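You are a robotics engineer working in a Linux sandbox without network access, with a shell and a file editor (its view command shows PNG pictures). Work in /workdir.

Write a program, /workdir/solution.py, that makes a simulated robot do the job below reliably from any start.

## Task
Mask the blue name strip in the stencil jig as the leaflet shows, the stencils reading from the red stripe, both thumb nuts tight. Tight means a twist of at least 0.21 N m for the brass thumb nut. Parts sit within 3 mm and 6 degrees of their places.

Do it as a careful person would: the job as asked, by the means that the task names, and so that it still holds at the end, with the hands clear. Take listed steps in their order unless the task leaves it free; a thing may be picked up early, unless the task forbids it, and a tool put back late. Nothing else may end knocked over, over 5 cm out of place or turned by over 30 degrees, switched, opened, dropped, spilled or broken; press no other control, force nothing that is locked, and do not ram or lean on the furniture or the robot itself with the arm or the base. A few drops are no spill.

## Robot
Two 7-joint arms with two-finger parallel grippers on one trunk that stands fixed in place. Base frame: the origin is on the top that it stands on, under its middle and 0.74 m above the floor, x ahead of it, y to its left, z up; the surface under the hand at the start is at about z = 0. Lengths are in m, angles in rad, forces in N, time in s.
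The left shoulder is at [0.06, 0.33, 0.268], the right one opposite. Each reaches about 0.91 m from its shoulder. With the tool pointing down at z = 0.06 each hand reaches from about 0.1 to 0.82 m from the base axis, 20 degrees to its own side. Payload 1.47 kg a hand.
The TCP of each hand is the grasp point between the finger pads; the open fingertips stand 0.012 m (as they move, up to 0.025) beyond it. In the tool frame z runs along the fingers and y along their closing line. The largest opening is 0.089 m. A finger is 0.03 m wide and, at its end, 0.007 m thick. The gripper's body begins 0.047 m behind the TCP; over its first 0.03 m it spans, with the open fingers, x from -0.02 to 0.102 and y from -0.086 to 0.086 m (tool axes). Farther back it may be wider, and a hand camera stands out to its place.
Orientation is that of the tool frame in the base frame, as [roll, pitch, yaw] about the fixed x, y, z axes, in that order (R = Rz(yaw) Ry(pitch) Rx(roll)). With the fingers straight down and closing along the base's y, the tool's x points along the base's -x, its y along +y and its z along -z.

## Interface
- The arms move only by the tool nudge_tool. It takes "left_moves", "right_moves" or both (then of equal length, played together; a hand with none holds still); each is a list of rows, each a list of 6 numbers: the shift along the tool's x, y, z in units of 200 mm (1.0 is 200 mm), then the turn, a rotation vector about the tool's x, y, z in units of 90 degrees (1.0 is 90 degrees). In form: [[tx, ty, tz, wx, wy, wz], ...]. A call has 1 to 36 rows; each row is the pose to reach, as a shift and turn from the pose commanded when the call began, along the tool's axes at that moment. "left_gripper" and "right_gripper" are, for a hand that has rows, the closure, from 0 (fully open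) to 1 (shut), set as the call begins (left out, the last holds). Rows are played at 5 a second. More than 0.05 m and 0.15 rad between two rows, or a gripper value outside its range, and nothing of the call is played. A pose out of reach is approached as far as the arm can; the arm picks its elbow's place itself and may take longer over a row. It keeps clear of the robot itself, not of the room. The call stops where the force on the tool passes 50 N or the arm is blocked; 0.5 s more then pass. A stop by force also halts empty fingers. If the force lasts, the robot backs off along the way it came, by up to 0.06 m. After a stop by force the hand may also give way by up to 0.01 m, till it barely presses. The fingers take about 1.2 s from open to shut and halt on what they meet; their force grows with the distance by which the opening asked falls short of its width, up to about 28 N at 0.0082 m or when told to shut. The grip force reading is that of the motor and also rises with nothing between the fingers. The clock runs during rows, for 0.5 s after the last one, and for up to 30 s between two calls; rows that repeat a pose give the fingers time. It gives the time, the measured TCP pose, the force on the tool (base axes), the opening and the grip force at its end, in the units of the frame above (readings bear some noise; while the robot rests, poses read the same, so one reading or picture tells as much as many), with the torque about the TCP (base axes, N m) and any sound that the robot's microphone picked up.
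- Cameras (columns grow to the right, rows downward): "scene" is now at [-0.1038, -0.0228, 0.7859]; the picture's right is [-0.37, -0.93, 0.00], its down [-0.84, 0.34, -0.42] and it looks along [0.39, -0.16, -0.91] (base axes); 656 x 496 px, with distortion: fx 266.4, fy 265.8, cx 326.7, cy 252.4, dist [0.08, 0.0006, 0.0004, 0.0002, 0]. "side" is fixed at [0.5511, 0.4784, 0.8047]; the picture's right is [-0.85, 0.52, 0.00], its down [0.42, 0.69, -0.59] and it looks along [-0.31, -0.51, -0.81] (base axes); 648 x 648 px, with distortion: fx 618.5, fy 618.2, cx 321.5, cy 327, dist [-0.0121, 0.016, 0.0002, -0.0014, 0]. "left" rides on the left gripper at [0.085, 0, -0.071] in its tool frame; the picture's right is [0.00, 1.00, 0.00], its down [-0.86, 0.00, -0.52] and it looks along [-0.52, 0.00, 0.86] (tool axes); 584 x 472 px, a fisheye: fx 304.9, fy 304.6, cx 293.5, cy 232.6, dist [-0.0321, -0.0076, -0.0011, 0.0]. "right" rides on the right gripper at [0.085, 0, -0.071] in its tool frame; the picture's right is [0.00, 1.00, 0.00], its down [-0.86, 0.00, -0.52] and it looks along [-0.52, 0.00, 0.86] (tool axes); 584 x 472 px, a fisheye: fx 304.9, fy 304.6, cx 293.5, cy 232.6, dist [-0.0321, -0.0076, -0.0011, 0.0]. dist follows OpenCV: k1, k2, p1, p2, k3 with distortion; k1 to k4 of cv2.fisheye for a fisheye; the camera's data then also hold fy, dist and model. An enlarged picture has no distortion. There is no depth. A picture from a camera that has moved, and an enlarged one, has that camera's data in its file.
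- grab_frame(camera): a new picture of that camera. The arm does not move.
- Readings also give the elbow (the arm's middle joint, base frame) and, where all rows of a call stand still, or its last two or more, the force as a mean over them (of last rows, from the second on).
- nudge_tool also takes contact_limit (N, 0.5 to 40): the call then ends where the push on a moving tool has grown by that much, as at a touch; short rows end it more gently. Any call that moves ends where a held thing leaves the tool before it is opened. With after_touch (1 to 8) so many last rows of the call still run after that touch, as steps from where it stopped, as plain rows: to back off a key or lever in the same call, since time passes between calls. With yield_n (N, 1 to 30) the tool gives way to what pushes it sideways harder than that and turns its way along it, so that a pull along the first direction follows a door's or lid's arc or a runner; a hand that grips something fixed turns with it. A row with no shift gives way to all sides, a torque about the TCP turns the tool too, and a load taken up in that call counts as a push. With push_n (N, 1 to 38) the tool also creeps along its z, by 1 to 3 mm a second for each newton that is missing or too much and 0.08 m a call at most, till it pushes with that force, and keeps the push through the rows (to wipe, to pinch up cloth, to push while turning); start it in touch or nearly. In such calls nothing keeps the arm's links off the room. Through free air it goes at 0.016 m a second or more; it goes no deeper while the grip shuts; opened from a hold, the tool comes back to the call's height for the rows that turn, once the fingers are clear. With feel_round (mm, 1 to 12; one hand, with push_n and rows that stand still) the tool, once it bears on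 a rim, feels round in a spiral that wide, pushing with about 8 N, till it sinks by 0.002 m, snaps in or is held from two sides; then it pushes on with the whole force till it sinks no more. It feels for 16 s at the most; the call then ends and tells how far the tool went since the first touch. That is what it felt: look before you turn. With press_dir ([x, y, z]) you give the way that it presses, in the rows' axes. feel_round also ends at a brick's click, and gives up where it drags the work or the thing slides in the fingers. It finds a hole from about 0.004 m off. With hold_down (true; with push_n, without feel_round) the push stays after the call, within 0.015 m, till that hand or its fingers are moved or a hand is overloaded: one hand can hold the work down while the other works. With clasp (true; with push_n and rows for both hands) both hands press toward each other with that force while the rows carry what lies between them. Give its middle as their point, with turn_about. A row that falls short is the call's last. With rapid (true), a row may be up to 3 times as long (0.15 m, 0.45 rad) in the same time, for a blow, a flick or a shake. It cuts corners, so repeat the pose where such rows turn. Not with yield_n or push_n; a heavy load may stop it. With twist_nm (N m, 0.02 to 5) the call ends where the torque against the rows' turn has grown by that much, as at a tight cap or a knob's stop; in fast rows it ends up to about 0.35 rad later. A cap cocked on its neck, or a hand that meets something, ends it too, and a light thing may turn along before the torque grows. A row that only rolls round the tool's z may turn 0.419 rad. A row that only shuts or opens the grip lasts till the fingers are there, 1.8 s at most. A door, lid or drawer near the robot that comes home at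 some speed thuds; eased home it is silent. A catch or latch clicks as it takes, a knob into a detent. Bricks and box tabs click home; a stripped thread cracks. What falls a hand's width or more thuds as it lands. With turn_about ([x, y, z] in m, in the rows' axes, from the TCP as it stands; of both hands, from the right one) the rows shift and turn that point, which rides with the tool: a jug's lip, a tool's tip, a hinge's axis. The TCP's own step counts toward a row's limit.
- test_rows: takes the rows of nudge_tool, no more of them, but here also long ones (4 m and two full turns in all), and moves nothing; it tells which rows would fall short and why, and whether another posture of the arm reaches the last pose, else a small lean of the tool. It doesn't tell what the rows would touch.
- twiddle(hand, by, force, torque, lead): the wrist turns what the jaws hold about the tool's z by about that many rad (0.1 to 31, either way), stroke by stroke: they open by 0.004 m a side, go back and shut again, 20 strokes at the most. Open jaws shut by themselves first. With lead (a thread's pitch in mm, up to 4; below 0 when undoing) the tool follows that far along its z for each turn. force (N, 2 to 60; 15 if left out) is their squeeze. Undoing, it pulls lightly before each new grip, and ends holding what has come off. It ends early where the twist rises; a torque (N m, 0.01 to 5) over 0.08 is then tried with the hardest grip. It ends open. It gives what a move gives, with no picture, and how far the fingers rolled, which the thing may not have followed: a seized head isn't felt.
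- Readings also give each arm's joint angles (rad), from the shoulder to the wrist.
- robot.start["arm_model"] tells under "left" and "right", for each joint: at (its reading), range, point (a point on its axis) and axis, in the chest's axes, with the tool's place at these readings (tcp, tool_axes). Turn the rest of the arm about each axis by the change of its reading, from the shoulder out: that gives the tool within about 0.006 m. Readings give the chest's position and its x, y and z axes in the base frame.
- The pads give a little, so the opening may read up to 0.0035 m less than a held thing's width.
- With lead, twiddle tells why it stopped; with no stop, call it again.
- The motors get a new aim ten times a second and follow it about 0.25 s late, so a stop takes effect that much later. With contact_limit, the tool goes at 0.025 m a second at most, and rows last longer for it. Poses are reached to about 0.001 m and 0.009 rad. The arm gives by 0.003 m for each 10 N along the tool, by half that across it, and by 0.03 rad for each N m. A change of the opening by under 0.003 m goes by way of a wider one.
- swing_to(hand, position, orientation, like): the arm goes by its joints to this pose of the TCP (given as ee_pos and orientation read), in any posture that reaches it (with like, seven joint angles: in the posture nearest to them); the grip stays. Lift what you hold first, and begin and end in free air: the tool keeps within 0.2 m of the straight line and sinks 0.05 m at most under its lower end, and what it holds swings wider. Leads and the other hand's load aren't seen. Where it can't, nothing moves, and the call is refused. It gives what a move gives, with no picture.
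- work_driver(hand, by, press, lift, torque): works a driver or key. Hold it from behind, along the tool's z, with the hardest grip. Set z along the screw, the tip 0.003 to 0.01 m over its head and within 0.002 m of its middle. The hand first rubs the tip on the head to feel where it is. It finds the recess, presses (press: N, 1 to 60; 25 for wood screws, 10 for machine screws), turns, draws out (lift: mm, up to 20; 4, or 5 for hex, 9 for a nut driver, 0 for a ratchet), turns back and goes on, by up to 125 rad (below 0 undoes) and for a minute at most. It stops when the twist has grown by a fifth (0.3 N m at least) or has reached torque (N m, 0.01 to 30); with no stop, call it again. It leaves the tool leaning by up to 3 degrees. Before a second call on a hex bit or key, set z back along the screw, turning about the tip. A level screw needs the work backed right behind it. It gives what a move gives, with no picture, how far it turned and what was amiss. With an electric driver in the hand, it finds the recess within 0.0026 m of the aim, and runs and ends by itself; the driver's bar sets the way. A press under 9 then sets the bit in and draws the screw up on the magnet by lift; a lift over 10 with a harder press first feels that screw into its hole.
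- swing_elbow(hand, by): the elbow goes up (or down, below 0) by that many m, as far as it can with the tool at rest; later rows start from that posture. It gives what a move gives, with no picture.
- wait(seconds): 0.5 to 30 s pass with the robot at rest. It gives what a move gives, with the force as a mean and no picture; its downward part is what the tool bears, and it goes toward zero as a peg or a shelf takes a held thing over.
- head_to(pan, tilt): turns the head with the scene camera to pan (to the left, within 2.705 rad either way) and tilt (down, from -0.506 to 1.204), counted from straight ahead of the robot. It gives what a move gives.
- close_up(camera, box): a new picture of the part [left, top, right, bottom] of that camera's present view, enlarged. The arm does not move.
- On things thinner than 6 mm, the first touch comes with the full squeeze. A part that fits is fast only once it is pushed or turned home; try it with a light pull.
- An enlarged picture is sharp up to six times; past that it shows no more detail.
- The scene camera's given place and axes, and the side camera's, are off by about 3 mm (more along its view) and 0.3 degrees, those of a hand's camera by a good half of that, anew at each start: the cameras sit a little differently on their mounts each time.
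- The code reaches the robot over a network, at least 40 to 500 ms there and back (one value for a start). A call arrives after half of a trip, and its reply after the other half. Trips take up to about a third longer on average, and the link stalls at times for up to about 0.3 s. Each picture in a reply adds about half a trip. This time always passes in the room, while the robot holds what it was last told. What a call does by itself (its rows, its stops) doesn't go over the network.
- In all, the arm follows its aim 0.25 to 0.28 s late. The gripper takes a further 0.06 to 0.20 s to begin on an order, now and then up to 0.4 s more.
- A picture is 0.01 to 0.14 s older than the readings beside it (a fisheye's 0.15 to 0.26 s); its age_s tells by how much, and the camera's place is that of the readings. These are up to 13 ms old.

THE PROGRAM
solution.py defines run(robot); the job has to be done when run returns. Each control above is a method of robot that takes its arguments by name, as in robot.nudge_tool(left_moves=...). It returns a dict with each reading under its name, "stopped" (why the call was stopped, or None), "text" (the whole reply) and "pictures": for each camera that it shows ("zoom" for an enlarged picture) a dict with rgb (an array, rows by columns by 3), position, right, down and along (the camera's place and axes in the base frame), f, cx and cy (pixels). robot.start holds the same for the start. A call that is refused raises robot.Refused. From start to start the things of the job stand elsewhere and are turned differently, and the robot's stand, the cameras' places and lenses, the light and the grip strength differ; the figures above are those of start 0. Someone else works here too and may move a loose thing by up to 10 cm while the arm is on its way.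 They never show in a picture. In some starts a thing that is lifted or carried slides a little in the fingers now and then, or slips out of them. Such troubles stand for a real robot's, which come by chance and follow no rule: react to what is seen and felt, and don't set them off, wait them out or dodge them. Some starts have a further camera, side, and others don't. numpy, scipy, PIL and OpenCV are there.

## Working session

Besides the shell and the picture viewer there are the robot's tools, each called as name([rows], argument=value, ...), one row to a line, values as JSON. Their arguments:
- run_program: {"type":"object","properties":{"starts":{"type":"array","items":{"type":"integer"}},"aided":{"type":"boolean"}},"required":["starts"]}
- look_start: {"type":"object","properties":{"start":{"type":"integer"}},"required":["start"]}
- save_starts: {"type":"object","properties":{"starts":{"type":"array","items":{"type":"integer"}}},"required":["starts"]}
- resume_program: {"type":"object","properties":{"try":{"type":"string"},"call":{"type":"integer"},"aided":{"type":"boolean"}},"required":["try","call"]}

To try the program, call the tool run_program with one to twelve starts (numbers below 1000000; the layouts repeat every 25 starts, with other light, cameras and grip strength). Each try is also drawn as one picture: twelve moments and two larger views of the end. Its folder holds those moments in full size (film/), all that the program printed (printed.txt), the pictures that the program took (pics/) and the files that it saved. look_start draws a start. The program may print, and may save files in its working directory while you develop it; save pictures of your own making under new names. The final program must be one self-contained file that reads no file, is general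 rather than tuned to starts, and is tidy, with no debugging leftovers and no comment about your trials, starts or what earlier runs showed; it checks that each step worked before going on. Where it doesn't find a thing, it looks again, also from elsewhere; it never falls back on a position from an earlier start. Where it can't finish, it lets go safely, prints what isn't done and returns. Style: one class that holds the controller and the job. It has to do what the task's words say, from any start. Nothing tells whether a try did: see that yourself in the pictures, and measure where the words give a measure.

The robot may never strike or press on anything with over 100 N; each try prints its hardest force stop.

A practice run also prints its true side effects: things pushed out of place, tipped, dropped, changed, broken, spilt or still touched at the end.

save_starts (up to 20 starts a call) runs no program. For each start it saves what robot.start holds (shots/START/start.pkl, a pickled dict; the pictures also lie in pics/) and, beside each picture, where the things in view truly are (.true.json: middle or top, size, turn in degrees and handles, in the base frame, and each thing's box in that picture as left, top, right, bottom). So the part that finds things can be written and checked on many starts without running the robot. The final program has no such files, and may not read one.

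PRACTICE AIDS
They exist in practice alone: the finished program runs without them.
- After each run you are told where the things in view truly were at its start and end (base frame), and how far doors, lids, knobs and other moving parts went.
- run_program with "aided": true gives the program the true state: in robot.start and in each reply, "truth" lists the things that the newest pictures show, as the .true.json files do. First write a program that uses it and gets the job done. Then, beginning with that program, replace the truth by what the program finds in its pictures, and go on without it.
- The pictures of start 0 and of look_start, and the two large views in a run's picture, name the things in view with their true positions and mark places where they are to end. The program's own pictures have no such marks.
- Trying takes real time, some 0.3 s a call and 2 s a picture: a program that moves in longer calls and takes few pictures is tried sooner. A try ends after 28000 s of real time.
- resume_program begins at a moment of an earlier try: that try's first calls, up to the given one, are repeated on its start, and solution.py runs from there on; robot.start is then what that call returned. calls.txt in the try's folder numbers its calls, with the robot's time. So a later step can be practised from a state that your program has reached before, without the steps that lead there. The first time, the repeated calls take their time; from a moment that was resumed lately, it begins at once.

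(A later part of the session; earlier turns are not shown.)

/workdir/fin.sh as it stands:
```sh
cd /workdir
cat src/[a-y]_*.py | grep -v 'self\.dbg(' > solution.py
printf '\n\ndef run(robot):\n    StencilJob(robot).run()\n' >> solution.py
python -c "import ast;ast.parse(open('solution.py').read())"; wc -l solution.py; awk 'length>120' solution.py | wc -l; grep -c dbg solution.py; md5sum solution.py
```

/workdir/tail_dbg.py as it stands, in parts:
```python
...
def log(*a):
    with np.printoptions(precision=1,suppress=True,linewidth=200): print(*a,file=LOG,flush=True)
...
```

run_program(starts=[317,318,320,316,313,212,213,214,215,216,217,218], aided=false)

```text
start 317: the program ran to its end; ended at 1122 s after 469 calls; force stops 0; side effects: none; picture: runs/048_start317/film.png
truly, at the start (base frame, m): blue name strip middle [0.23, -0.234, 0.019], turned 108.0 degrees; arrow stencil middle [0.351, 0.055, 0.015], turned -138.0 degrees; one stencil middle [0.203, 0.048, 0.015], turned -89.0 degrees; zero stencil middle [0.524, -0.054, 0.019], turned 45.0 degrees; zero stencil middle [0.045, -0.148, 0.01], turned 79.0 degrees; letter stencil middle [0.495, -0.28, 0.019], turned -21.0 degrees; star stencil middle [0.461, 0.038, 0.019], turned -104.0 degrees; black clamp frame middle [0.277, -0.617, 0.022], turned -3.0 degrees; brass thumb nut middle [0.209, -0.409, 0.018], turned 75.0 degrees; brass thumb nut middle [0.268, -0.426, 0.018], turned -64.0 degrees; stencil leaflet middle [0.636, -0.31, 0.142], turned -90.0 degrees; stencil work board middle [0.472, -0.31, 0.009], turned -90.0 degrees; stencil jig middle [0.372, -0.31, 0.036], turned -90.0 degrees
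truly, at the end (base frame, m): blue name strip middle [0.372, -0.31, 0.031], turned 90.0 degrees; arrow stencil middle [0.373, -0.21, 0.033], turned -90.0 degrees; one stencil middle [0.373, -0.25, 0.033], turned -90.0 degrees; zero stencil middle [0.372, -0.29, 0.033], turned 90.0 degrees; zero stencil middle [0.372, -0.33, 0.033], turned -90.0 degrees; letter stencil middle [0.372, -0.37, 0.033], turned -90.0 degrees; star stencil middle [0.371, -0.41, 0.033], turned -90.0 degrees; black clamp frame middle [0.372, -0.311, 0.048], turned 90.0 degrees; brass thumb nut middle [0.372, -0.456, 0.062], turned 52.0 degrees; brass thumb nut middle [0.372, -0.164, 0.062], turned -94.0 degrees
seated 10 t 1122 calls 469

start 318: the program ran to its end; ended at 1307 s after 637 calls; force stops 0; side effects: none; picture: runs/048_start318/film.png
truly, at the start (base frame, m): blue name strip middle [0.177, 0.057, 0.016], turned -58.0 degrees; arrow stencil middle [0.477, -0.074, 0.019], turned -175.0 degrees; one stencil middle [0.216, 0.322, 0.019], turned 175.0 degrees; zero stencil middle [0.482, 0.064, 0.019], turned 152.0 degrees; zero stencil middle [0.345, 0.213, 0.019], turned -52.0 degrees; letter stencil middle [0.468, 0.375, 0.015], turned -62.0 degrees; star stencil middle [0.3, 0.32, 0.019], turned -34.0 degrees; black clamp frame middle [0.459, -0.381, 0.017], turned -164.0 degrees; brass thumb nut middle [0.132, -0.136, 0.009], turned 53.0 degrees; brass thumb nut middle [0.212, -0.192, 0.018], turned -176.0 degrees; stencil jig middle [0.372, -0.01, 0.036], turned -90.0 degrees; stencil work board middle [0.472, -0.01, 0.009], turned -90.0 degrees; stencil leaflet middle [0.636, -0.01, 0.142], turned -90.0 degrees
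truly, at the end (base frame, m): blue name strip middle [0.373, -0.009, 0.031], turned -90.0 degrees; arrow stencil middle [0.373, 0.09, 0.033], turned -90.0 degrees; one stencil middle [0.373, 0.05, 0.033], turned -90.0 degrees; zero stencil middle [0.374, -0.03, 0.033], turned 90.0 degrees; zero stencil middle [0.374, 0.011, 0.033], turned 90.0 degrees; letter stencil middle [0.373, -0.07, 0.033], turned -90.0 degrees; star stencil middle [0.373, -0.11, 0.033], turned -90.0 degrees; black clamp frame middle [0.373, -0.009, 0.048], turned -90.0 degrees; brass thumb nut middle [0.372, 0.136, 0.062], turned 112.0 degrees; brass thumb nut middle [0.373, -0.156, 0.062], turned 145.0 degrees
seated 10 t 1307 calls 637

start 320: the program ran to its end; ended at 962 s after 450 calls; force stops 0; side effects: none; picture: runs/048_start320/film.png
truly, at the start (base frame, m): blue name strip middle [0.178, -0.093, 0.019], turned 98.0 degrees; arrow stencil middle [0.418, 0.286, 0.01], turned 28.0 degrees; one stencil middle [0.271, 0.071, 0.019], turned 3.0 degrees; zero stencil middle [0.134, 0.155, 0.014], turned 25.0 degrees; zero stencil middle [0.361, 0.072, 0.019], turned 34.0 degrees; letter stencil middle [0.482, 0.119, 0.019], turned 49.0 degrees; star stencil middle [0.353, 0.174, 0.019], turned -144.0 degrees; black clamp frame middle [0.224, -0.478, 0.022], turned -172.0 degrees; brass thumb nut middle [0.328, -0.366, 0.018], turned -16.0 degrees; brass thumb nut middle [0.424, -0.29, 0.018], turned 47.0 degrees; stencil leaflet middle [0.586, -0.16, 0.142], turned -90.0 degrees; stencil work board middle [0.422, -0.16, 0.009], turned -90.0 degrees; stencil jig middle [0.322, -0.16, 0.036], turned -90.0 degrees
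truly, at the end (base frame, m): blue name strip middle [0.321, -0.16, 0.031], turned 90.0 degrees; arrow stencil middle [0.321, -0.06, 0.033], turned -90.0 degrees; one stencil middle [0.321, -0.101, 0.033], turned -90.0 degrees; zero stencil middle [0.321, -0.18, 0.033], turned 90.0 degrees; zero stencil middle [0.321, -0.141, 0.033], turned 89.0 degrees; letter stencil middle [0.32, -0.221, 0.033], turned -90.0 degrees; star stencil middle [0.321, -0.26, 0.033], turned -90.0 degrees; black clamp frame middle [0.321, -0.161, 0.048], turned -90.0 degrees; brass thumb nut middle [0.321, -0.306, 0.062], turned -95.0 degrees; brass thumb nut middle [0.322, -0.014, 0.062], turned 54.0 degrees
seated 10 t 962 calls 450

start 316: the program ran to its end; ended at 1258 s after 617 calls; force stops 0; side effects: none; picture: runs/048_start316/film.png
truly, at the start (base frame, m): blue name strip middle [0.185, 0.054, 0.016], turned -111.0 degrees; arrow stencil middle [0.325, 0.268, 0.019], turned 85.0 degrees; one stencil middle [0.404, 0.342, 0.019], turned -62.0 degrees; zero stencil middle [0.07, 0.172, 0.01], turned 144.0 degrees; zero stencil middle [0.315, 0.336, 0.019], turned -48.0 degrees; letter stencil middle [0.47, 0.125, 0.019], turned 100.0 degrees; star stencil middle [0.531, 0.343, 0.019], turned 80.0 degrees; black clamp frame middle [0.417, -0.354, 0.022], turned -174.0 degrees; brass thumb nut middle [0.092, -0.206, 0.009], turned 27.0 degrees; brass thumb nut middle [0.284, -0.199, 0.018], turned -157.0 degrees; stencil leaflet middle [0.636, -0.01, 0.142], turned -90.0 degrees; stencil work board middle [0.472, -0.01, 0.009], turned -90.0 degrees; stencil jig middle [0.372, -0.01, 0.036], turned -90.0 degrees
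truly, at the end (base frame, m): blue name strip middle [0.372, -0.009, 0.031], turned -90.0 degrees; arrow stencil middle [0.372, 0.091, 0.033], turned -90.0 degrees; one stencil middle [0.372, 0.051, 0.033], turned -90.0 degrees; zero stencil middle [0.372, -0.03, 0.033], turned 90.0 degrees; zero stencil middle [0.372, 0.01, 0.033], turned -90.0 degrees; letter stencil middle [0.373, -0.07, 0.033], turned -90.0 degrees; star stencil middle [0.372, -0.11, 0.033], turned -90.0 degrees; black clamp frame middle [0.371, -0.01, 0.048], turned -90.0 degrees; brass thumb nut middle [0.372, -0.155, 0.062], turned -128.0 degrees; brass thumb nut middle [0.372, 0.137, 0.062], turned -67.0 degrees
seated 10 t 1258 calls 617

start 313: the program ran to its end; ended at 940 s after 395 calls; force stops 0; side effects: none; picture: runs/048_start313/film.png
truly, at the start (base frame, m): blue name strip middle [0.168, -0.026, 0.019], turned -118.0 degrees; arrow stencil middle [0.044, 0.213, 0.01], turned 175.0 degrees; one stencil middle [0.428, 0.221, 0.019], turned 101.0 degrees; zero stencil middle [0.325, 0.301, 0.019], turned -80.0 degrees; zero stencil middle [0.283, 0.211, 0.019], turned 57.0 degrees; letter stencil middle [0.175, 0.147, 0.019], turned -4.0 degrees; star stencil middle [0.431, 0.097, 0.019], turned 12.0 degrees; black clamp frame middle [0.338, -0.451, 0.016], turned -12.0 degrees; brass thumb nut middle [0.457, -0.292, 0.018], turned -67.0 degrees; brass thumb nut middle [0.141, -0.27, 0.015], turned -85.0 degrees; stencil leaflet middle [0.586, -0.06, 0.142], turned -90.0 degrees; stencil jig middle [0.322, -0.06, 0.036], turned -90.0 degrees; stencil work board middle [0.422, -0.06, 0.009], turned -90.0 degrees
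truly, at the end (base frame, m): blue name strip middle [0.321, -0.061, 0.031], turned -90.0 degrees; arrow stencil middle [0.321, 0.039, 0.033], turned -90.0 degrees; one stencil middle [0.322, -0.001, 0.033], turned -89.0 degrees; zero stencil middle [0.321, -0.08, 0.033], turned -90.0 degrees; zero stencil middle [0.321, -0.04, 0.033], turned 91.0 degrees; letter stencil middle [0.321, -0.12, 0.033], turned -90.0 degrees; star stencil middle [0.321, -0.16, 0.033], turned -90.0 degrees; black clamp frame middle [0.321, -0.061, 0.048], turned 90.0 degrees; brass thumb nut middle [0.321, 0.086, 0.062], turned -3.0 degrees; brass thumb nut middle [0.322, -0.206, 0.062], turned -125.0 degrees
seated 10 t 940 calls 395

start 212: the program ran to its end; ended at 867 s after 333 calls; force stops 0; side effects: none; picture: runs/048_start212/film.png
truly, at the start (base frame, m): blue name strip middle [0.233, 0.117, 0.019], turned -74.0 degrees; arrow stencil middle [0.226, 0.458, 0.01], turned 22.0 degrees; one stencil middle [0.487, 0.404, 0.015], turned 0.0 degrees; zero stencil middle [0.41, 0.328, 0.019], turned -45.0 degrees; zero stencil middle [0.217, 0.328, 0.019], turned 144.0 degrees; letter stencil middle [0.412, 0.427, 0.015], turned 106.0 degrees; star stencil middle [0.335, 0.426, 0.015], turned -169.0 degrees; black clamp frame middle [0.353, -0.337, 0.016], turned -14.0 degrees; brass thumb nut middle [0.486, -0.074, 0.018], turned 42.0 degrees; brass thumb nut middle [0.265, -0.052, 0.018], turned -47.0 degrees; stencil leaflet middle [0.636, 0.04, 0.142], turned -90.0 degrees; stencil work board middle [0.472, 0.04, 0.009], turned -90.0 degrees; stencil jig middle [0.372, 0.04, 0.036], turned -90.0 degrees
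truly, at the end (base frame, m): blue name strip middle [0.373, 0.04, 0.031], turned -90.0 degrees; arrow stencil middle [0.373, 0.14, 0.033], turned -90.0 degrees; one stencil middle [0.373, 0.1, 0.033], turned -90.0 degrees; zero stencil middle [0.372, 0.06, 0.033], turned -90.0 degrees; zero stencil middle [0.372, 0.02, 0.033], turned -90.0 degrees; letter stencil middle [0.373, -0.02, 0.033], turned -90.0 degrees; star stencil middle [0.373, -0.06, 0.033], turned -90.0 degrees; black clamp frame middle [0.372, 0.039, 0.048], turned 90.0 degrees; brass thumb nut middle [0.372, -0.106, 0.062], turned -5.0 degrees; brass thumb nut middle [0.372, 0.186, 0.062], turned -65.0 degrees
seated 10 t 867 calls 333

start 213: the program ran to its end; ended at 1031 s after 402 calls; force stops 0; side effects: none; picture: runs/048_start213/film.png
truly, at the start (base frame, m): blue name strip middle [0.168, -0.026, 0.019], turned -119.0 degrees; arrow stencil middle [0.044, 0.213, 0.01], turned 175.0 degrees; one stencil middle [0.428, 0.221, 0.019], turned 101.0 degrees; zero stencil middle [0.325, 0.301, 0.019], turned -80.0 degrees; zero stencil middle [0.283, 0.211, 0.019], turned 57.0 degrees; letter stencil middle [0.175, 0.147, 0.019], turned -4.0 degrees; star stencil middle [0.431, 0.097, 0.019], turned 12.0 degrees; black clamp frame middle [0.338, -0.451, 0.016], turned -12.0 degrees; brass thumb nut middle [0.457, -0.292, 0.018], turned -67.0 degrees; brass thumb nut middle [0.141, -0.27, 0.015], turned -85.0 degrees; stencil leaflet middle [0.586, -0.06, 0.142], turned -90.0 degrees; stencil jig middle [0.322, -0.06, 0.036], turned -90.0 degrees; stencil work board middle [0.422, -0.06, 0.009], turned -90.0 degrees
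truly, at the end (base frame, m): blue name strip middle [0.321, -0.06, 0.031], turned -90.0 degrees; arrow stencil middle [0.321, 0.04, 0.033], turned -90.0 degrees; one stencil middle [0.321, 0.0, 0.033], turned -90.0 degrees; zero stencil middle [0.321, -0.039, 0.033], turned -90.0 degrees; zero stencil middle [0.321, -0.079, 0.033], turned 90.0 degrees; letter stencil middle [0.321, -0.119, 0.033], turned -90.0 degrees; star stencil middle [0.322, -0.16, 0.033], turned -90.0 degrees; black clamp frame middle [0.322, -0.06, 0.048], turned 90.0 degrees; brass thumb nut middle [0.322, 0.086, 0.062], turned -97.0 degrees; brass thumb nut middle [0.322, -0.206, 0.062], turned 24.0 degrees
seated 10 t 1031 calls 402

start 214: the program ran to its end; ended at 1050 s after 493 calls; force stops 0; side effects: none; picture: runs/048_start214/film.png
truly, at the start (base frame, m): blue name strip middle [0.216, -0.086, 0.019], turned 95.0 degrees; arrow stencil middle [0.144, 0.201, 0.01], turned -127.0 degrees; one stencil middle [0.197, 0.108, 0.015], turned -78.0 degrees; zero stencil middle [0.536, 0.166, 0.019], turned -44.0 degrees; zero stencil middle [0.356, 0.214, 0.019], turned -131.0 degrees; letter stencil middle [0.403, 0.337, 0.01], turned 39.0 degrees; star stencil middle [0.436, 0.161, 0.019], turned -107.0 degrees; black clamp frame middle [0.417, -0.46, 0.019], turned 25.0 degrees; brass thumb nut middle [0.221, -0.304, 0.018], turned -13.0 degrees; brass thumb nut middle [0.484, -0.148, 0.018], turned -123.0 degrees; stencil jig middle [0.372, -0.11, 0.036], turned -90.0 degrees; stencil work board middle [0.472, -0.11, 0.009], turned -90.0 degrees; stencil leaflet middle [0.636, -0.11, 0.142], turned -90.0 degrees
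truly, at the end (base frame, m): blue name strip middle [0.372, -0.11, 0.031], turned 90.0 degrees; arrow stencil middle [0.371, -0.011, 0.033], turned -90.0 degrees; one stencil middle [0.372, -0.05, 0.033], turned -90.0 degrees; zero stencil middle [0.372, -0.13, 0.033], turned -90.0 degrees; zero stencil middle [0.371, -0.09, 0.033], turned -90.0 degrees; letter stencil middle [0.371, -0.17, 0.033], turned -90.0 degrees; star stencil middle [0.372, -0.21, 0.033], turned -90.0 degrees; black clamp frame middle [0.371, -0.111, 0.048], turned 90.0 degrees; brass thumb nut middle [0.372, -0.256, 0.062], turned 51.0 degrees; brass thumb nut middle [0.373, 0.036, 0.062], turned -157.0 degrees
seated 10 t 1050 calls 493

start 215: the program ran to its end; ended at 827 s after 337 calls; force stops 0; side effects: none; picture: runs/048_start215/film.png
truly, at the start (base frame, m): blue name strip middle [0.252, -0.11, 0.019], turned -90.0 degrees; arrow stencil middle [0.377, 0.178, 0.019], turned -73.0 degrees; one stencil middle [0.486, 0.088, 0.019], turned -62.0 degrees; zero stencil middle [0.495, -0.024, 0.019], turned -178.0 degrees; zero stencil middle [0.412, 0.286, 0.015], turned -21.0 degrees; letter stencil middle [0.189, -0.009, 0.015], turned -27.0 degrees; star stencil middle [0.202, 0.222, 0.015], turned -75.0 degrees; black clamp frame middle [0.337, -0.455, 0.019], turned 8.0 degrees; brass thumb nut middle [0.36, -0.322, 0.018], turned 120.0 degrees; brass thumb nut middle [0.21, -0.279, 0.018], turned 125.0 degrees; stencil jig middle [0.372, -0.11, 0.036], turned -90.0 degrees; stencil leaflet middle [0.636, -0.11, 0.142], turned -90.0 degrees; stencil work board middle [0.472, -0.11, 0.009], turned -90.0 degrees
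truly, at the end (base frame, m): blue name strip middle [0.373, -0.109, 0.031], turned -90.0 degrees; arrow stencil middle [0.373, -0.01, 0.033], turned -90.0 degrees; one stencil middle [0.373, -0.049, 0.033], turned -90.0 degrees; zero stencil middle [0.373, -0.13, 0.033], turned -90.0 degrees; zero stencil middle [0.373, -0.089, 0.033], turned -90.0 degrees; letter stencil middle [0.372, -0.17, 0.033], turned -90.0 degrees; star stencil middle [0.372, -0.209, 0.033], turned -90.0 degrees; black clamp frame middle [0.372, -0.109, 0.048], turned 90.0 degrees; brass thumb nut middle [0.372, 0.036, 0.062], turned 86.0 degrees; brass thumb nut middle [0.372, -0.256, 0.062], turned 173.0 degrees
seated 10 t 827 calls 337

start 216: the program ran to its end; ended at 915 s after 398 calls; force stops 0; side effects: none; picture: runs/048_start216/film.png
truly, at the start (base frame, m): blue name strip middle [0.185, 0.054, 0.016], turned -111.0 degrees; arrow stencil middle [0.325, 0.268, 0.019], turned 85.0 degrees; one stencil middle [0.404, 0.342, 0.019], turned -62.0 degrees; zero stencil middle [0.07, 0.172, 0.01], turned 144.0 degrees; zero stencil middle [0.315, 0.336, 0.019], turned -48.0 degrees; letter stencil middle [0.47, 0.125, 0.019], turned 100.0 degrees; star stencil middle [0.531, 0.343, 0.019], turned 80.0 degrees; black clamp frame middle [0.417, -0.354, 0.022], turned -174.0 degrees; brass thumb nut middle [0.092, -0.206, 0.009], turned 27.0 degrees; brass thumb nut middle [0.284, -0.199, 0.018], turned -157.0 degrees; stencil leaflet middle [0.636, -0.01, 0.142], turned -90.0 degrees; stencil work board middle [0.472, -0.01, 0.009], turned -90.0 degrees; stencil jig middle [0.372, -0.01, 0.036], turned -90.0 degrees
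truly, at the end (base frame, m): blue name strip middle [0.371, -0.01, 0.031], turned -90.0 degrees; arrow stencil middle [0.371, 0.091, 0.033], turned -90.0 degrees; one stencil middle [0.371, 0.05, 0.033], turned -90.0 degrees; zero stencil middle [0.371, -0.029, 0.033], turned 90.0 degrees; zero stencil middle [0.371, 0.01, 0.033], turned -90.0 degrees; letter stencil middle [0.371, -0.069, 0.033], turned -90.0 degrees; star stencil middle [0.371, -0.109, 0.033], turned -90.0 degrees; black clamp frame middle [0.371, -0.009, 0.048], turned -90.0 degrees; brass thumb nut middle [0.372, -0.155, 0.062], turned -98.0 degrees; brass thumb nut middle [0.372, 0.137, 0.062], turned -95.0 degrees
seated 10 t 915 calls 398

start 217: the program ran to its end; ended at 830 s after 337 calls; force stops 0; side effects: none; picture: runs/048_start217/film.png
truly, at the start (base frame, m): blue name strip middle [0.23, -0.234, 0.019], turned 108.0 degrees; arrow stencil middle [0.351, 0.055, 0.015], turned -138.0 degrees; one stencil middle [0.203, 0.048, 0.015], turned -89.0 degrees; zero stencil middle [0.524, -0.054, 0.019], turned 45.0 degrees; zero stencil middle [0.045, -0.148, 0.01], turned 79.0 degrees; letter stencil middle [0.495, -0.28, 0.019], turned -21.0 degrees; star stencil middle [0.461, 0.038, 0.019], turned -104.0 degrees; black clamp frame middle [0.277, -0.617, 0.022], turned -3.0 degrees; brass thumb nut middle [0.209, -0.409, 0.018], turned 75.0 degrees; brass thumb nut middle [0.268, -0.426, 0.018], turned -64.0 degrees; stencil leaflet middle [0.636, -0.31, 0.142], turned -90.0 degrees; stencil work board middle [0.472, -0.31, 0.009], turned -90.0 degrees; stencil jig middle [0.372, -0.31, 0.036], turned -90.0 degrees
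truly, at the end (base frame, m): blue name strip middle [0.371, -0.31, 0.031], turned 90.0 degrees; arrow stencil middle [0.371, -0.211, 0.033], turned -90.0 degrees; one stencil middle [0.371, -0.25, 0.033], turned -90.0 degrees; zero stencil middle [0.37, -0.29, 0.033], turned 90.0 degrees; zero stencil middle [0.371, -0.33, 0.033], turned 90.0 degrees; letter stencil middle [0.371, -0.37, 0.033], turned -90.0 degrees; star stencil middle [0.37, -0.411, 0.033], turned -90.0 degrees; black clamp frame middle [0.371, -0.311, 0.048], turned 90.0 degrees; brass thumb nut middle [0.371, -0.456, 0.062], turned 56.0 degrees; brass thumb nut middle [0.371, -0.164, 0.062], turned -93.0 degrees
seated 10 t 830 calls 337

start 218: the program ran to its end; ended at 863 s after 311 calls; force stops 0; side effects: none; picture: runs/048_start218/film.png
truly, at the start (base frame, m): blue name strip middle [0.177, 0.057, 0.016], turned -58.0 degrees; arrow stencil middle [0.477, -0.074, 0.019], turned -175.0 degrees; one stencil middle [0.216, 0.322, 0.019], turned 175.0 degrees; zero stencil middle [0.482, 0.064, 0.019], turned 152.0 degrees; zero stencil middle [0.345, 0.213, 0.019], turned -52.0 degrees; letter stencil middle [0.468, 0.375, 0.015], turned -62.0 degrees; star stencil middle [0.3, 0.32, 0.019], turned -34.0 degrees; black clamp frame middle [0.459, -0.38, 0.017], turned -164.0 degrees; brass thumb nut middle [0.132, -0.136, 0.009], turned 53.0 degrees; brass thumb nut middle [0.212, -0.192, 0.018], turned -176.0 degrees; stencil leaflet middle [0.636, -0.01, 0.142], turned -90.0 degrees; stencil work board middle [0.472, -0.01, 0.009], turned -90.0 degrees; stencil jig middle [0.372, -0.01, 0.036], turned -90.0 degrees
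truly, at the end (base frame, m): blue name strip middle [0.371, -0.009, 0.031], turned -90.0 degrees; arrow stencil middle [0.372, 0.091, 0.033], turned -90.0 degrees; one stencil middle [0.371, 0.051, 0.033], turned -90.0 degrees; zero stencil middle [0.371, -0.029, 0.033], turned 90.0 degrees; zero stencil middle [0.371, 0.011, 0.033], turned -90.0 degrees; letter stencil middle [0.372, -0.069, 0.033], turned -90.0 degrees; star stencil middle [0.371, -0.109, 0.033], turned -90.0 degrees; black clamp frame middle [0.371, -0.009, 0.048], turned -90.0 degrees; brass thumb nut middle [0.372, -0.155, 0.062], turned -4.0 degrees; brass thumb nut middle [0.372, 0.137, 0.062], turned -123.0 degrees
seated 10 t 863 calls 311
```

```bash
cd /workdir && python - <<'E'
import glob,re,numpy as np
for f in sorted(glob.glob('runs/048_start*/log.txt')):
    gf=None; out=[]; cur=[]
    for l in open(f):
        if ' lifted ' in l: gf=float(l.split()[-1])
        if ' twiddle ' in l and 'STOP' not in l: h=l.split()[3]
        if ' wrench ' in l:
            v=sorted(eval(l[l.index('['):]))[::-1]; cur.append(f'{v[0]:.2f}/{v[1]:.2f}({len(v)-1})')
        if 'attempt nut' in l: out.append(f'  grip {gf} h {h} '+' '.join(cur)); cur=[]
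    print(f); print('\n'.join(out))
E
grep -h "SOUND\|STOP" runs/048_*/log.txt | sed 's/#[0-9]*//' | sort | uniq -c | sort -rn | head -20; grep -c FAILED runs/048_*/log.txt
```

```text
runs/048_start212/log.txt
  grip 27.8 h 0.3 0.40/0.35(11)
  grip 27.7 h 0.9 0.36/0.00(1)
runs/048_start213/log.txt
  grip 27.8 h -0.3 0.41/0.34(6)
  grip 27.7 h -0.3 
  grip 27.7 h -0.3 
  grip 28.0 h -0.3 
  grip 28.0 h 2.2 0.42/0.00(1)
runs/048_start214/log.txt
  grip 23.5 h 2.2 0.31/0.29(17) 0.32/0.29(17) 0.39/0.28(11)
  grip 23.9 h 2.2 
  grip 23.9 h -1.0 0.32/0.30(17) 0.33/0.29(17) 0.32/0.32(17) 0.35/0.31(17)
runs/048_start215/log.txt
  grip 28.0 h -0.1 0.36/0.00(1)
  grip 27.6 h -0.1 
  grip 27.7 h -0.7 0.37/0.35(12)
runs/048_start216/log.txt
  grip 28.1 h 0.1 0.40/0.00(1)
  grip 28.0 h 0.1 
  grip 28.2 h 4.8 0.44/0.34(11)
runs/048_start217/log.txt
  grip 22.8 h 0.2 0.36/0.33(6)
  grip 22.5 h 0.2 
  grip 23.1 h -0.4 0.36/0.35(6)
runs/048_start218/log.txt
  grip 27.5 h -0.2 0.37/0.00(1)
  grip 27.2 h 4.4 0.36/0.00(1)
runs/048_start313/log.txt
  grip 27.6 h 4.4 
  grip 28.0 h -0.2 0.36/0.00(1)
  grip 27.8 h -0.2 
  grip 28.3 h -0.2 
  grip 28.3 h -0.2 
  grip 27.7 h 5.8 0.41/0.00(1)
runs/048_start316/log.txt
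  grip 21.9 h -1.1 0.31/0.29(17) 0.30/0.27(17) 0.29/0.28(17) 0.30/0.29(17)
  grip 21.3 h -1.1 
  grip 21.4 h 0.3 0.26/0.25(17) 0.30/0.29(17) 0.32/0.28(17) 0.28/0.27(17)
runs/048_start317/log.txt
  grip 21.3 h -1.1 0.30/0.23(17) 0.34/0.30(17) 0.36/0.23(10)
  grip 21.9 h -1.1 
  grip 22.4 h -0.8 0.29/0.29(17) 0.30/0.26(17) 0.29/0.25(17) 0.32/0.31(17)
runs/048_start318/log.txt
  grip 21.0 h -0.8 0.30/0.25(17) 0.32/0.31(17) 0.30/0.29(17) 0.27/0.24(17)
  grip 20.9 h 3.0 0.32/0.25(17) 0.27/0.25(17) 0.30/0.30(17) 0.35/0.28(17)
runs/048_start320/log.txt
  grip 20.9 h 0.9 0.30/0.28(17) 0.25/0.25(17) 0.31/0.29(17) 0.30/0.29(17)
  grip 21.2 h 2.6 0.33/0.28(17) 0.31/0.23(17) 0.32/0.27(17) 0.28/0.26(17)
     24    STOP twiddle the twist at the wrist rose to the torque asked for
      3    STOP swing_to stopped (right hand): the held thing left the tool; the commanded pose is now the measured one
      1    STOP swing_to stopped (left hand): the held thing left the tool; the commanded pose is now the measured one
      1    STOP nudge_tool stopped in row 4 (right hand): the held thing left the tool; the commanded pose is now the measured one
      1    SOUND thud
runs/048_start212/log.txt:3
runs/048_start213/log.txt:3
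runs/048_start214/log.txt:1
runs/048_start215/log.txt:0
runs/048_start216/log.txt:2
runs/048_start217/log.txt:0
runs/048_start218/log.txt:1
runs/048_start313/log.txt:4
runs/048_start316/log.txt:2
runs/048_start317/log.txt:1
runs/048_start318/log.txt:2
runs/048_start320/log.txt:0
```

```bash
cd /workdir && python - <<'E'
import glob,re,numpy as np
for pat in ('runs/04[02]_start*/log.txt','runs/048_start*/log.txt'):
  print(pat)
  for f in sorted(glob.glob(pat)):
    gf=None; first=True
    for l in open(f):
        if ' lifted ' in l: gf=float(l.split()[-1])
        if ' twiddle ' in l and 'STOP' not in l: first=True
        if ' wrench ' in l and first and gf>26:
            first=False
            v=eval(l[l.index('['):]); print(f[5:-8],l.split()[0],gf,v[1:])
E
grep -n "thud" -B8 -A12 runs/048_*/log.txt | cut -c1-220 | head -50
```

```text
runs/04[02]_start*/log.txt
runs/048_start313/log.txt-124-#297 t608 wrench [0, 0.36]
runs/048_start313/log.txt-125-#301 t611 shows nut 0.66 [ -1.5   0.6  -0.7 200.8]
runs/048_start313/log.txt-126-#301 t611 attempt nut ok
runs/048_start313/log.txt-127-#301 t611 plan nut right DETOUR 13.19 [ 141.3 -271.4   14.4]
runs/048_start313/log.txt-128-#303 t618 seen nut 0.85 0.97 
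runs/048_start313/log.txt-129-#303 t618 plan nut right DETOUR 12.29 [ 141.8 -269.9   14.6]
runs/048_start313/log.txt-130-#307 t625 shows nut 0.89 [ 0.4  0.  -0.3 -0. ]
runs/048_start313/log.txt-131-#310 t631 lifted [0.8, -0.2, 0.0] 27.8
runs/048_start313/log.txt:132:  #312 SOUND thud
runs/048_start313/log.txt-133-  #313 STOP swing_to stopped (right hand): the held thing left the tool; the commanded pose is now the measured one
runs/048_start313/log.txt-134-#314 t637 travel FAILED
runs/048_start313/log.txt-135-#314 t637 bring FAILED
runs/048_start313/log.txt-136-#314 t637 attempt nut [[0.386, -0.376, 0.0]]
runs/048_start313/log.txt-137-#318 t641 scan right known 10 doubtful []
runs/048_start313/log.txt-138-#318 t641 survey nut:0.74/0.88
runs/048_start313/log.txt-139-#318 t641 plan nut right DETOUR 5.75 [ 417.  -355.7   18.7]
runs/048_start313/log.txt-140-#320 t647 seen nut 0.82 0.97 
runs/048_start313/log.txt-141-#320 t647 plan nut right DETOUR 5.69 [ 418.8 -356.2   17.8]
runs/048_start313/log.txt-142-#324 t654 shows nut 0.86 [ 0.   0.9 -0.2  1.2]
runs/048_start313/log.txt-143-#327 t661 lifted [-0.3, 0.4, -1.2] 28.3
runs/048_start313/log.txt-144-#330 t666 held 0.84 n1 [-0.2  0.7  0. ] [  6.8 -24.4  -8.6]  w 0.0289Traceback (most recent call last):
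  File "<stdin>", line 9, in <module>
TypeError: '>' not supported between instances of 'NoneType' and 'int'
```

```bash
cd /workdir && python - <<'E'
import glob,re,numpy as np
for pat in ('runs/04[02]_start*/log.txt','runs/048_start*/log.txt'):
  print(pat)
  for f in sorted(glob.glob(pat)):
    gf=0; first=True
    for l in open(f):
        if ' lifted ' in l: gf=float(l.split()[-1])
        if ' twiddle ' in l and 'STOP' not in l: first=True; tl=l.strip()[-50:]
        if ' wrench ' in l and first and gf>26:
            first=False
            v=eval(l[l.index('['):]); print(f[5:-8],l.split()[0],gf,v[1:])
E
```

```text
runs/04[02]_start*/log.txt
042_start312 #362 27.9 [0.25, 0.36, 0.27, 0.18, 0.05, 0.33, 0.26, 0.23, 0.18, 0.03, 0.43]
042_start312 #472 27.4 [0.28, 0.39, 0.33, 0.22, 0.12, 0.18, 0.39, 0.17, 0.13, 0.04, 0.26, 0.33, 0.25, 0.2, 0.06, 0.36, 0.35]
042_start313 #465 27.4 [0.42]
042_start314 #326 27.8 [0.22, 0.23, 0.19, 0.16, 0.03, 0.19, 0.25, 0.17, 0.07, -0.03, 0.28, 0.29, 0.18, 0.12, -0.03, 0.3, 0.28]
042_start314 #474 27.2 [0.39, 0.23, 0.21, 0.13, 0.01, 0.29, 0.26, 0.22, 0.11, -0.01, 0.36, 0.24, 0.14, 0.08, -0.01, 0.33, 0.29]
042_start315 #353 28.0 [0.35, 0.19, 0.18, 0.07, 0.18, 0.31, 0.19, 0.17, 0.02, 0.23, 0.19, 0.26, 0.1, -0.03, 0.31, 0.28, 0.21]
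042_start315 #431 27.9 [0.31, 0.31, 0.19, 0.03, 0.01, 0.34, 0.28, 0.23, 0.1, 0.01, 0.38, 0.32, 0.21, 0.13, 0.01, 0.39, 0.24]
042_start319 #388 28.0 [0.39, 0.26, 0.16, 0.13, 0.03, 0.37, 0.29, 0.17, 0.09, 0.0, 0.37, 0.24, 0.01, 0.03, 0.12, 0.37, 0.29]
042_start319 #440 28.1 [0.29, 0.25, 0.15, 0.04, 0.25, 0.36, 0.24, 0.15, -0.03, 0.31, 0.33, 0.19, 0.14, 0.04, 0.31, 0.3, 0.18]
042_start321 #441 27.5 [0.45]
042_start321 #497 28.2 [0.44]
042_start322 #289 28.1 [0.32, 0.33, 0.27, 0.16, 0.05, 0.36, 0.32, 0.26, 0.12, 0.01, 0.33, 0.31, 0.24, 0.13, -0.04, 0.3, 0.27]
042_start322 #364 28.4 [0.31, 0.33, 0.2, 0.17, 0.03, 0.33, 0.32, 0.25, 0.12, -0.01, 0.39, 0.3, 0.15, 0.07, 0.0, 0.31, 0.26]
042_start323 #505 28.0 [0.21, 0.47]
042_start323 #532 27.9 [0.41]
runs/048_start*/log.txt
048_start212 #299 27.8 [0.34, 0.23, 0.19, 0.05, -0.08, 0.35, 0.22, 0.17, 0.06, 0.07, 0.4]
048_start212 #326 27.7 [0.36]
048_start213 #301 27.8 [0.34, 0.34, 0.25, 0.12, 0.03, 0.41]
048_start213 #394 28.0 [0.42]
048_start215 #263 28.0 [0.36]
048_start215 #331 27.7 [0.35, 0.34, 0.22, 0.17, 0.01, 0.29, 0.31, 0.22, 0.16, 0.05, 0.34, 0.37]
048_start216 #333 28.1 [0.4]
048_start216 #390 28.2 [0.31, 0.34, 0.22, 0.15, 0.03, 0.29, 0.29, 0.19, 0.13, -0.01, 0.44]
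048_start218 #276 27.5 [0.37]
048_start218 #303 27.2 [0.36]
048_start313 #297 28.0 [0.36]
048_start313 #388 27.7 [0.41]
```

```bash
cd /workdir && sh fin.sh && diff final_041.py solution.py; python -m pyflakes solution.py 2>&1 | head; ls shots | head -50; ls shots/3 shots/3/pics 2>/dev/null
```

```text
1594 solution.py
0
0
c94e15f50b105e913e1b9674577b00b1  solution.py
39c39,42
< AMPLE_TWIST = 0.4
---
> AMPLE_TWIST = 0.36
> 
> # How far below a nut's middle the fingertips reach to draw it tight.
> WRENCH_DEPTH = 0.0045
64c67,68
< ATTITUDES = {"strip": [(0, 0), (0.25, 0), (-0.25, 0), (1.57, 0)], "frame": [(0, 0), (0.22, 0), (-0.22, 0)],
---
> ATTITUDES = {"strip": [(0, 0), (0.25, 0), (-0.25, 0), (1.57, 0)],
>              "frame": [(lean, 0) for lean in (0, 0.22, -0.22, 0.5, -0.5, 0.75, -0.75)],
882a887,891
>     def sunk(self, view, pose, depth):
>         """A pose, moved along the line of sight till it is so much lower."""
>         sight = pose[:3, 3] - self.eye(view)[:3, 3]
>         return self.pose(-depth * sight / sight[2]) @ pose
> 
885,886c894
<         sight = pose[:3, 3] - self.eye(view)[:3, 3]
<         return self.pose(-self.afloat(kind, pose) * sight / sight[2]) @ pose
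---
>         return self.sunk(view, pose, self.afloat(kind, pose))
907,909c915,921
<         # A long part's distance is hard to tell, so it is also tried lying flat on what is under it.
<         starts += [(self.landed(view, kind, self.pose(pose[:3, 3], (0, 0, np.arctan2(pose[1, 0], pose[0, 0])))),
<                     kind, LEVEL) for pose, kind, _ in starts if long and pose[2, 2] > 0.99]
---
>         # A long part's distance is hard to tell, so it is also tried flat on what is under it, and up on the jig.
>         for pose, kind, _ in list(starts) if long else ():
>             if pose[2, 2] > 0.99:
>                 flat = self.pose(pose[:3, 3], (0, 0, np.arctan2(pose[1, 0], pose[0, 0])))
>                 starts.append((self.landed(view, kind, flat), kind, LEVEL))
>             if self.floor(self.apply(pose, self.models[kind]["points"])).max() > BOARD_TOP + 0.001:
>                 starts += [(self.sunk(view, pose, pose[2, 3] - z), kind, LOOSE) for z in (0.035, 0.047, 0.059)]
1106c1118
<             if abs(axis @ down) > 0.65:
---
>             if abs(axis @ down) > (0.75 if part["kind"] == "frame" else 0.65):
1288,1289c1300,1302
<         start = self.aim[hand]
<         if not self.glide(hand, self.raised(start, 0.012), 0.003, contact_limit=10) and self.holding(hand):
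---
>         start, height = self.aim[hand], LIFT[self.held[hand]["kind"]]
>         self.glide(hand, self.raised(start, 0.012), 0.003, contact_limit=10)
>         if self.state["stopped"] and self.holding(hand):
1294c1307,1309
<         self.glide(hand, self.raised(start, LIFT[self.held[hand]["kind"]]), 0.02)
---
>         # Where the arm is in its own way straight up, it goes back the way it came.
>         if not self.glide(hand, self.raised(start, height), 0.02) and self.holding(hand):
>             self.glide(hand, start @ self.pose((0, 0, -height)), 0.02)
1407,1416c1422,1438
<     def wrench(self, hand):
<         """Turns a nut on with the hardest grip, till the twist is ample or the fingers slip; returns the twist."""
<         self.glide(hand, self.aim[hand] @ self.pose(turn=(0, 0, -1.0)))
<         self.set_opening(hand, 0)
<         twists = [0]
<         while len(twists) < 18 and max(twists) < AMPLE_TWIST:
<             self.nudge(hand, [self.aim[hand] @ self.pose(turn=(0, 0, 0.11))])
<             twists.append(self.state[hand + "_ft_torque"][2])
<         self.set_opening(hand, 0.045)
<         return max(twists)
---
>     def wrench(self, hand, seat):
>         """Turns a snug nut on with a deep, hard grip, for a few strokes or till the twist is ample; returns that."""
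>         tips = self.aim[hand][2, 3] - self.fingertip(self.held[hand]["width"])
>         start = self.raised(self.aim[hand], seat[2, 3] - WRENCH_DEPTH - tips) @ self.pose(turn=(0, 0, -1.0))
>         twist = 0
>         for _ in range(4):
>             self.glide(hand, start, contact_limit=8)
>             self.set_opening(hand, 0)
>             twists = [0]
>             while len(twists) < 18 and max(twists) < AMPLE_TWIST:
>                 self.nudge(hand, [self.aim[hand] @ self.pose(turn=(0, 0, 0.11))])
>                 twists.append(self.state[hand + "_ft_torque"][2])
>             self.set_opening(hand, 0.045)
>             twist = max(twist, *twists)
>             if twist >= AMPLE_TWIST:
>                 break
>         return twist
1425c1447
<                 twist = self.wrench(hand)
---
>                 twist = self.wrench(hand, seat)
python3.13: No module named pyflakes
0
1
10
1001
11
12
123
13
14
15
16
17
18
19
2
20
2002
21
22
23
24
29
3
3003
34
37
4
40005
42
48
5
50010
54
6
60012
67
7
700014
73
8
800016
9
900020
98
999024
shots/3:
pics
start.pkl

shots/3/pics:
000_left.json
000_left.png
000_left.true.json
000_right.json
000_right.png
000_right.true.json
000_scene.json
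000_scene.png
000_scene.true.json
000_side.json
000_side.png
000_side.true.json
```

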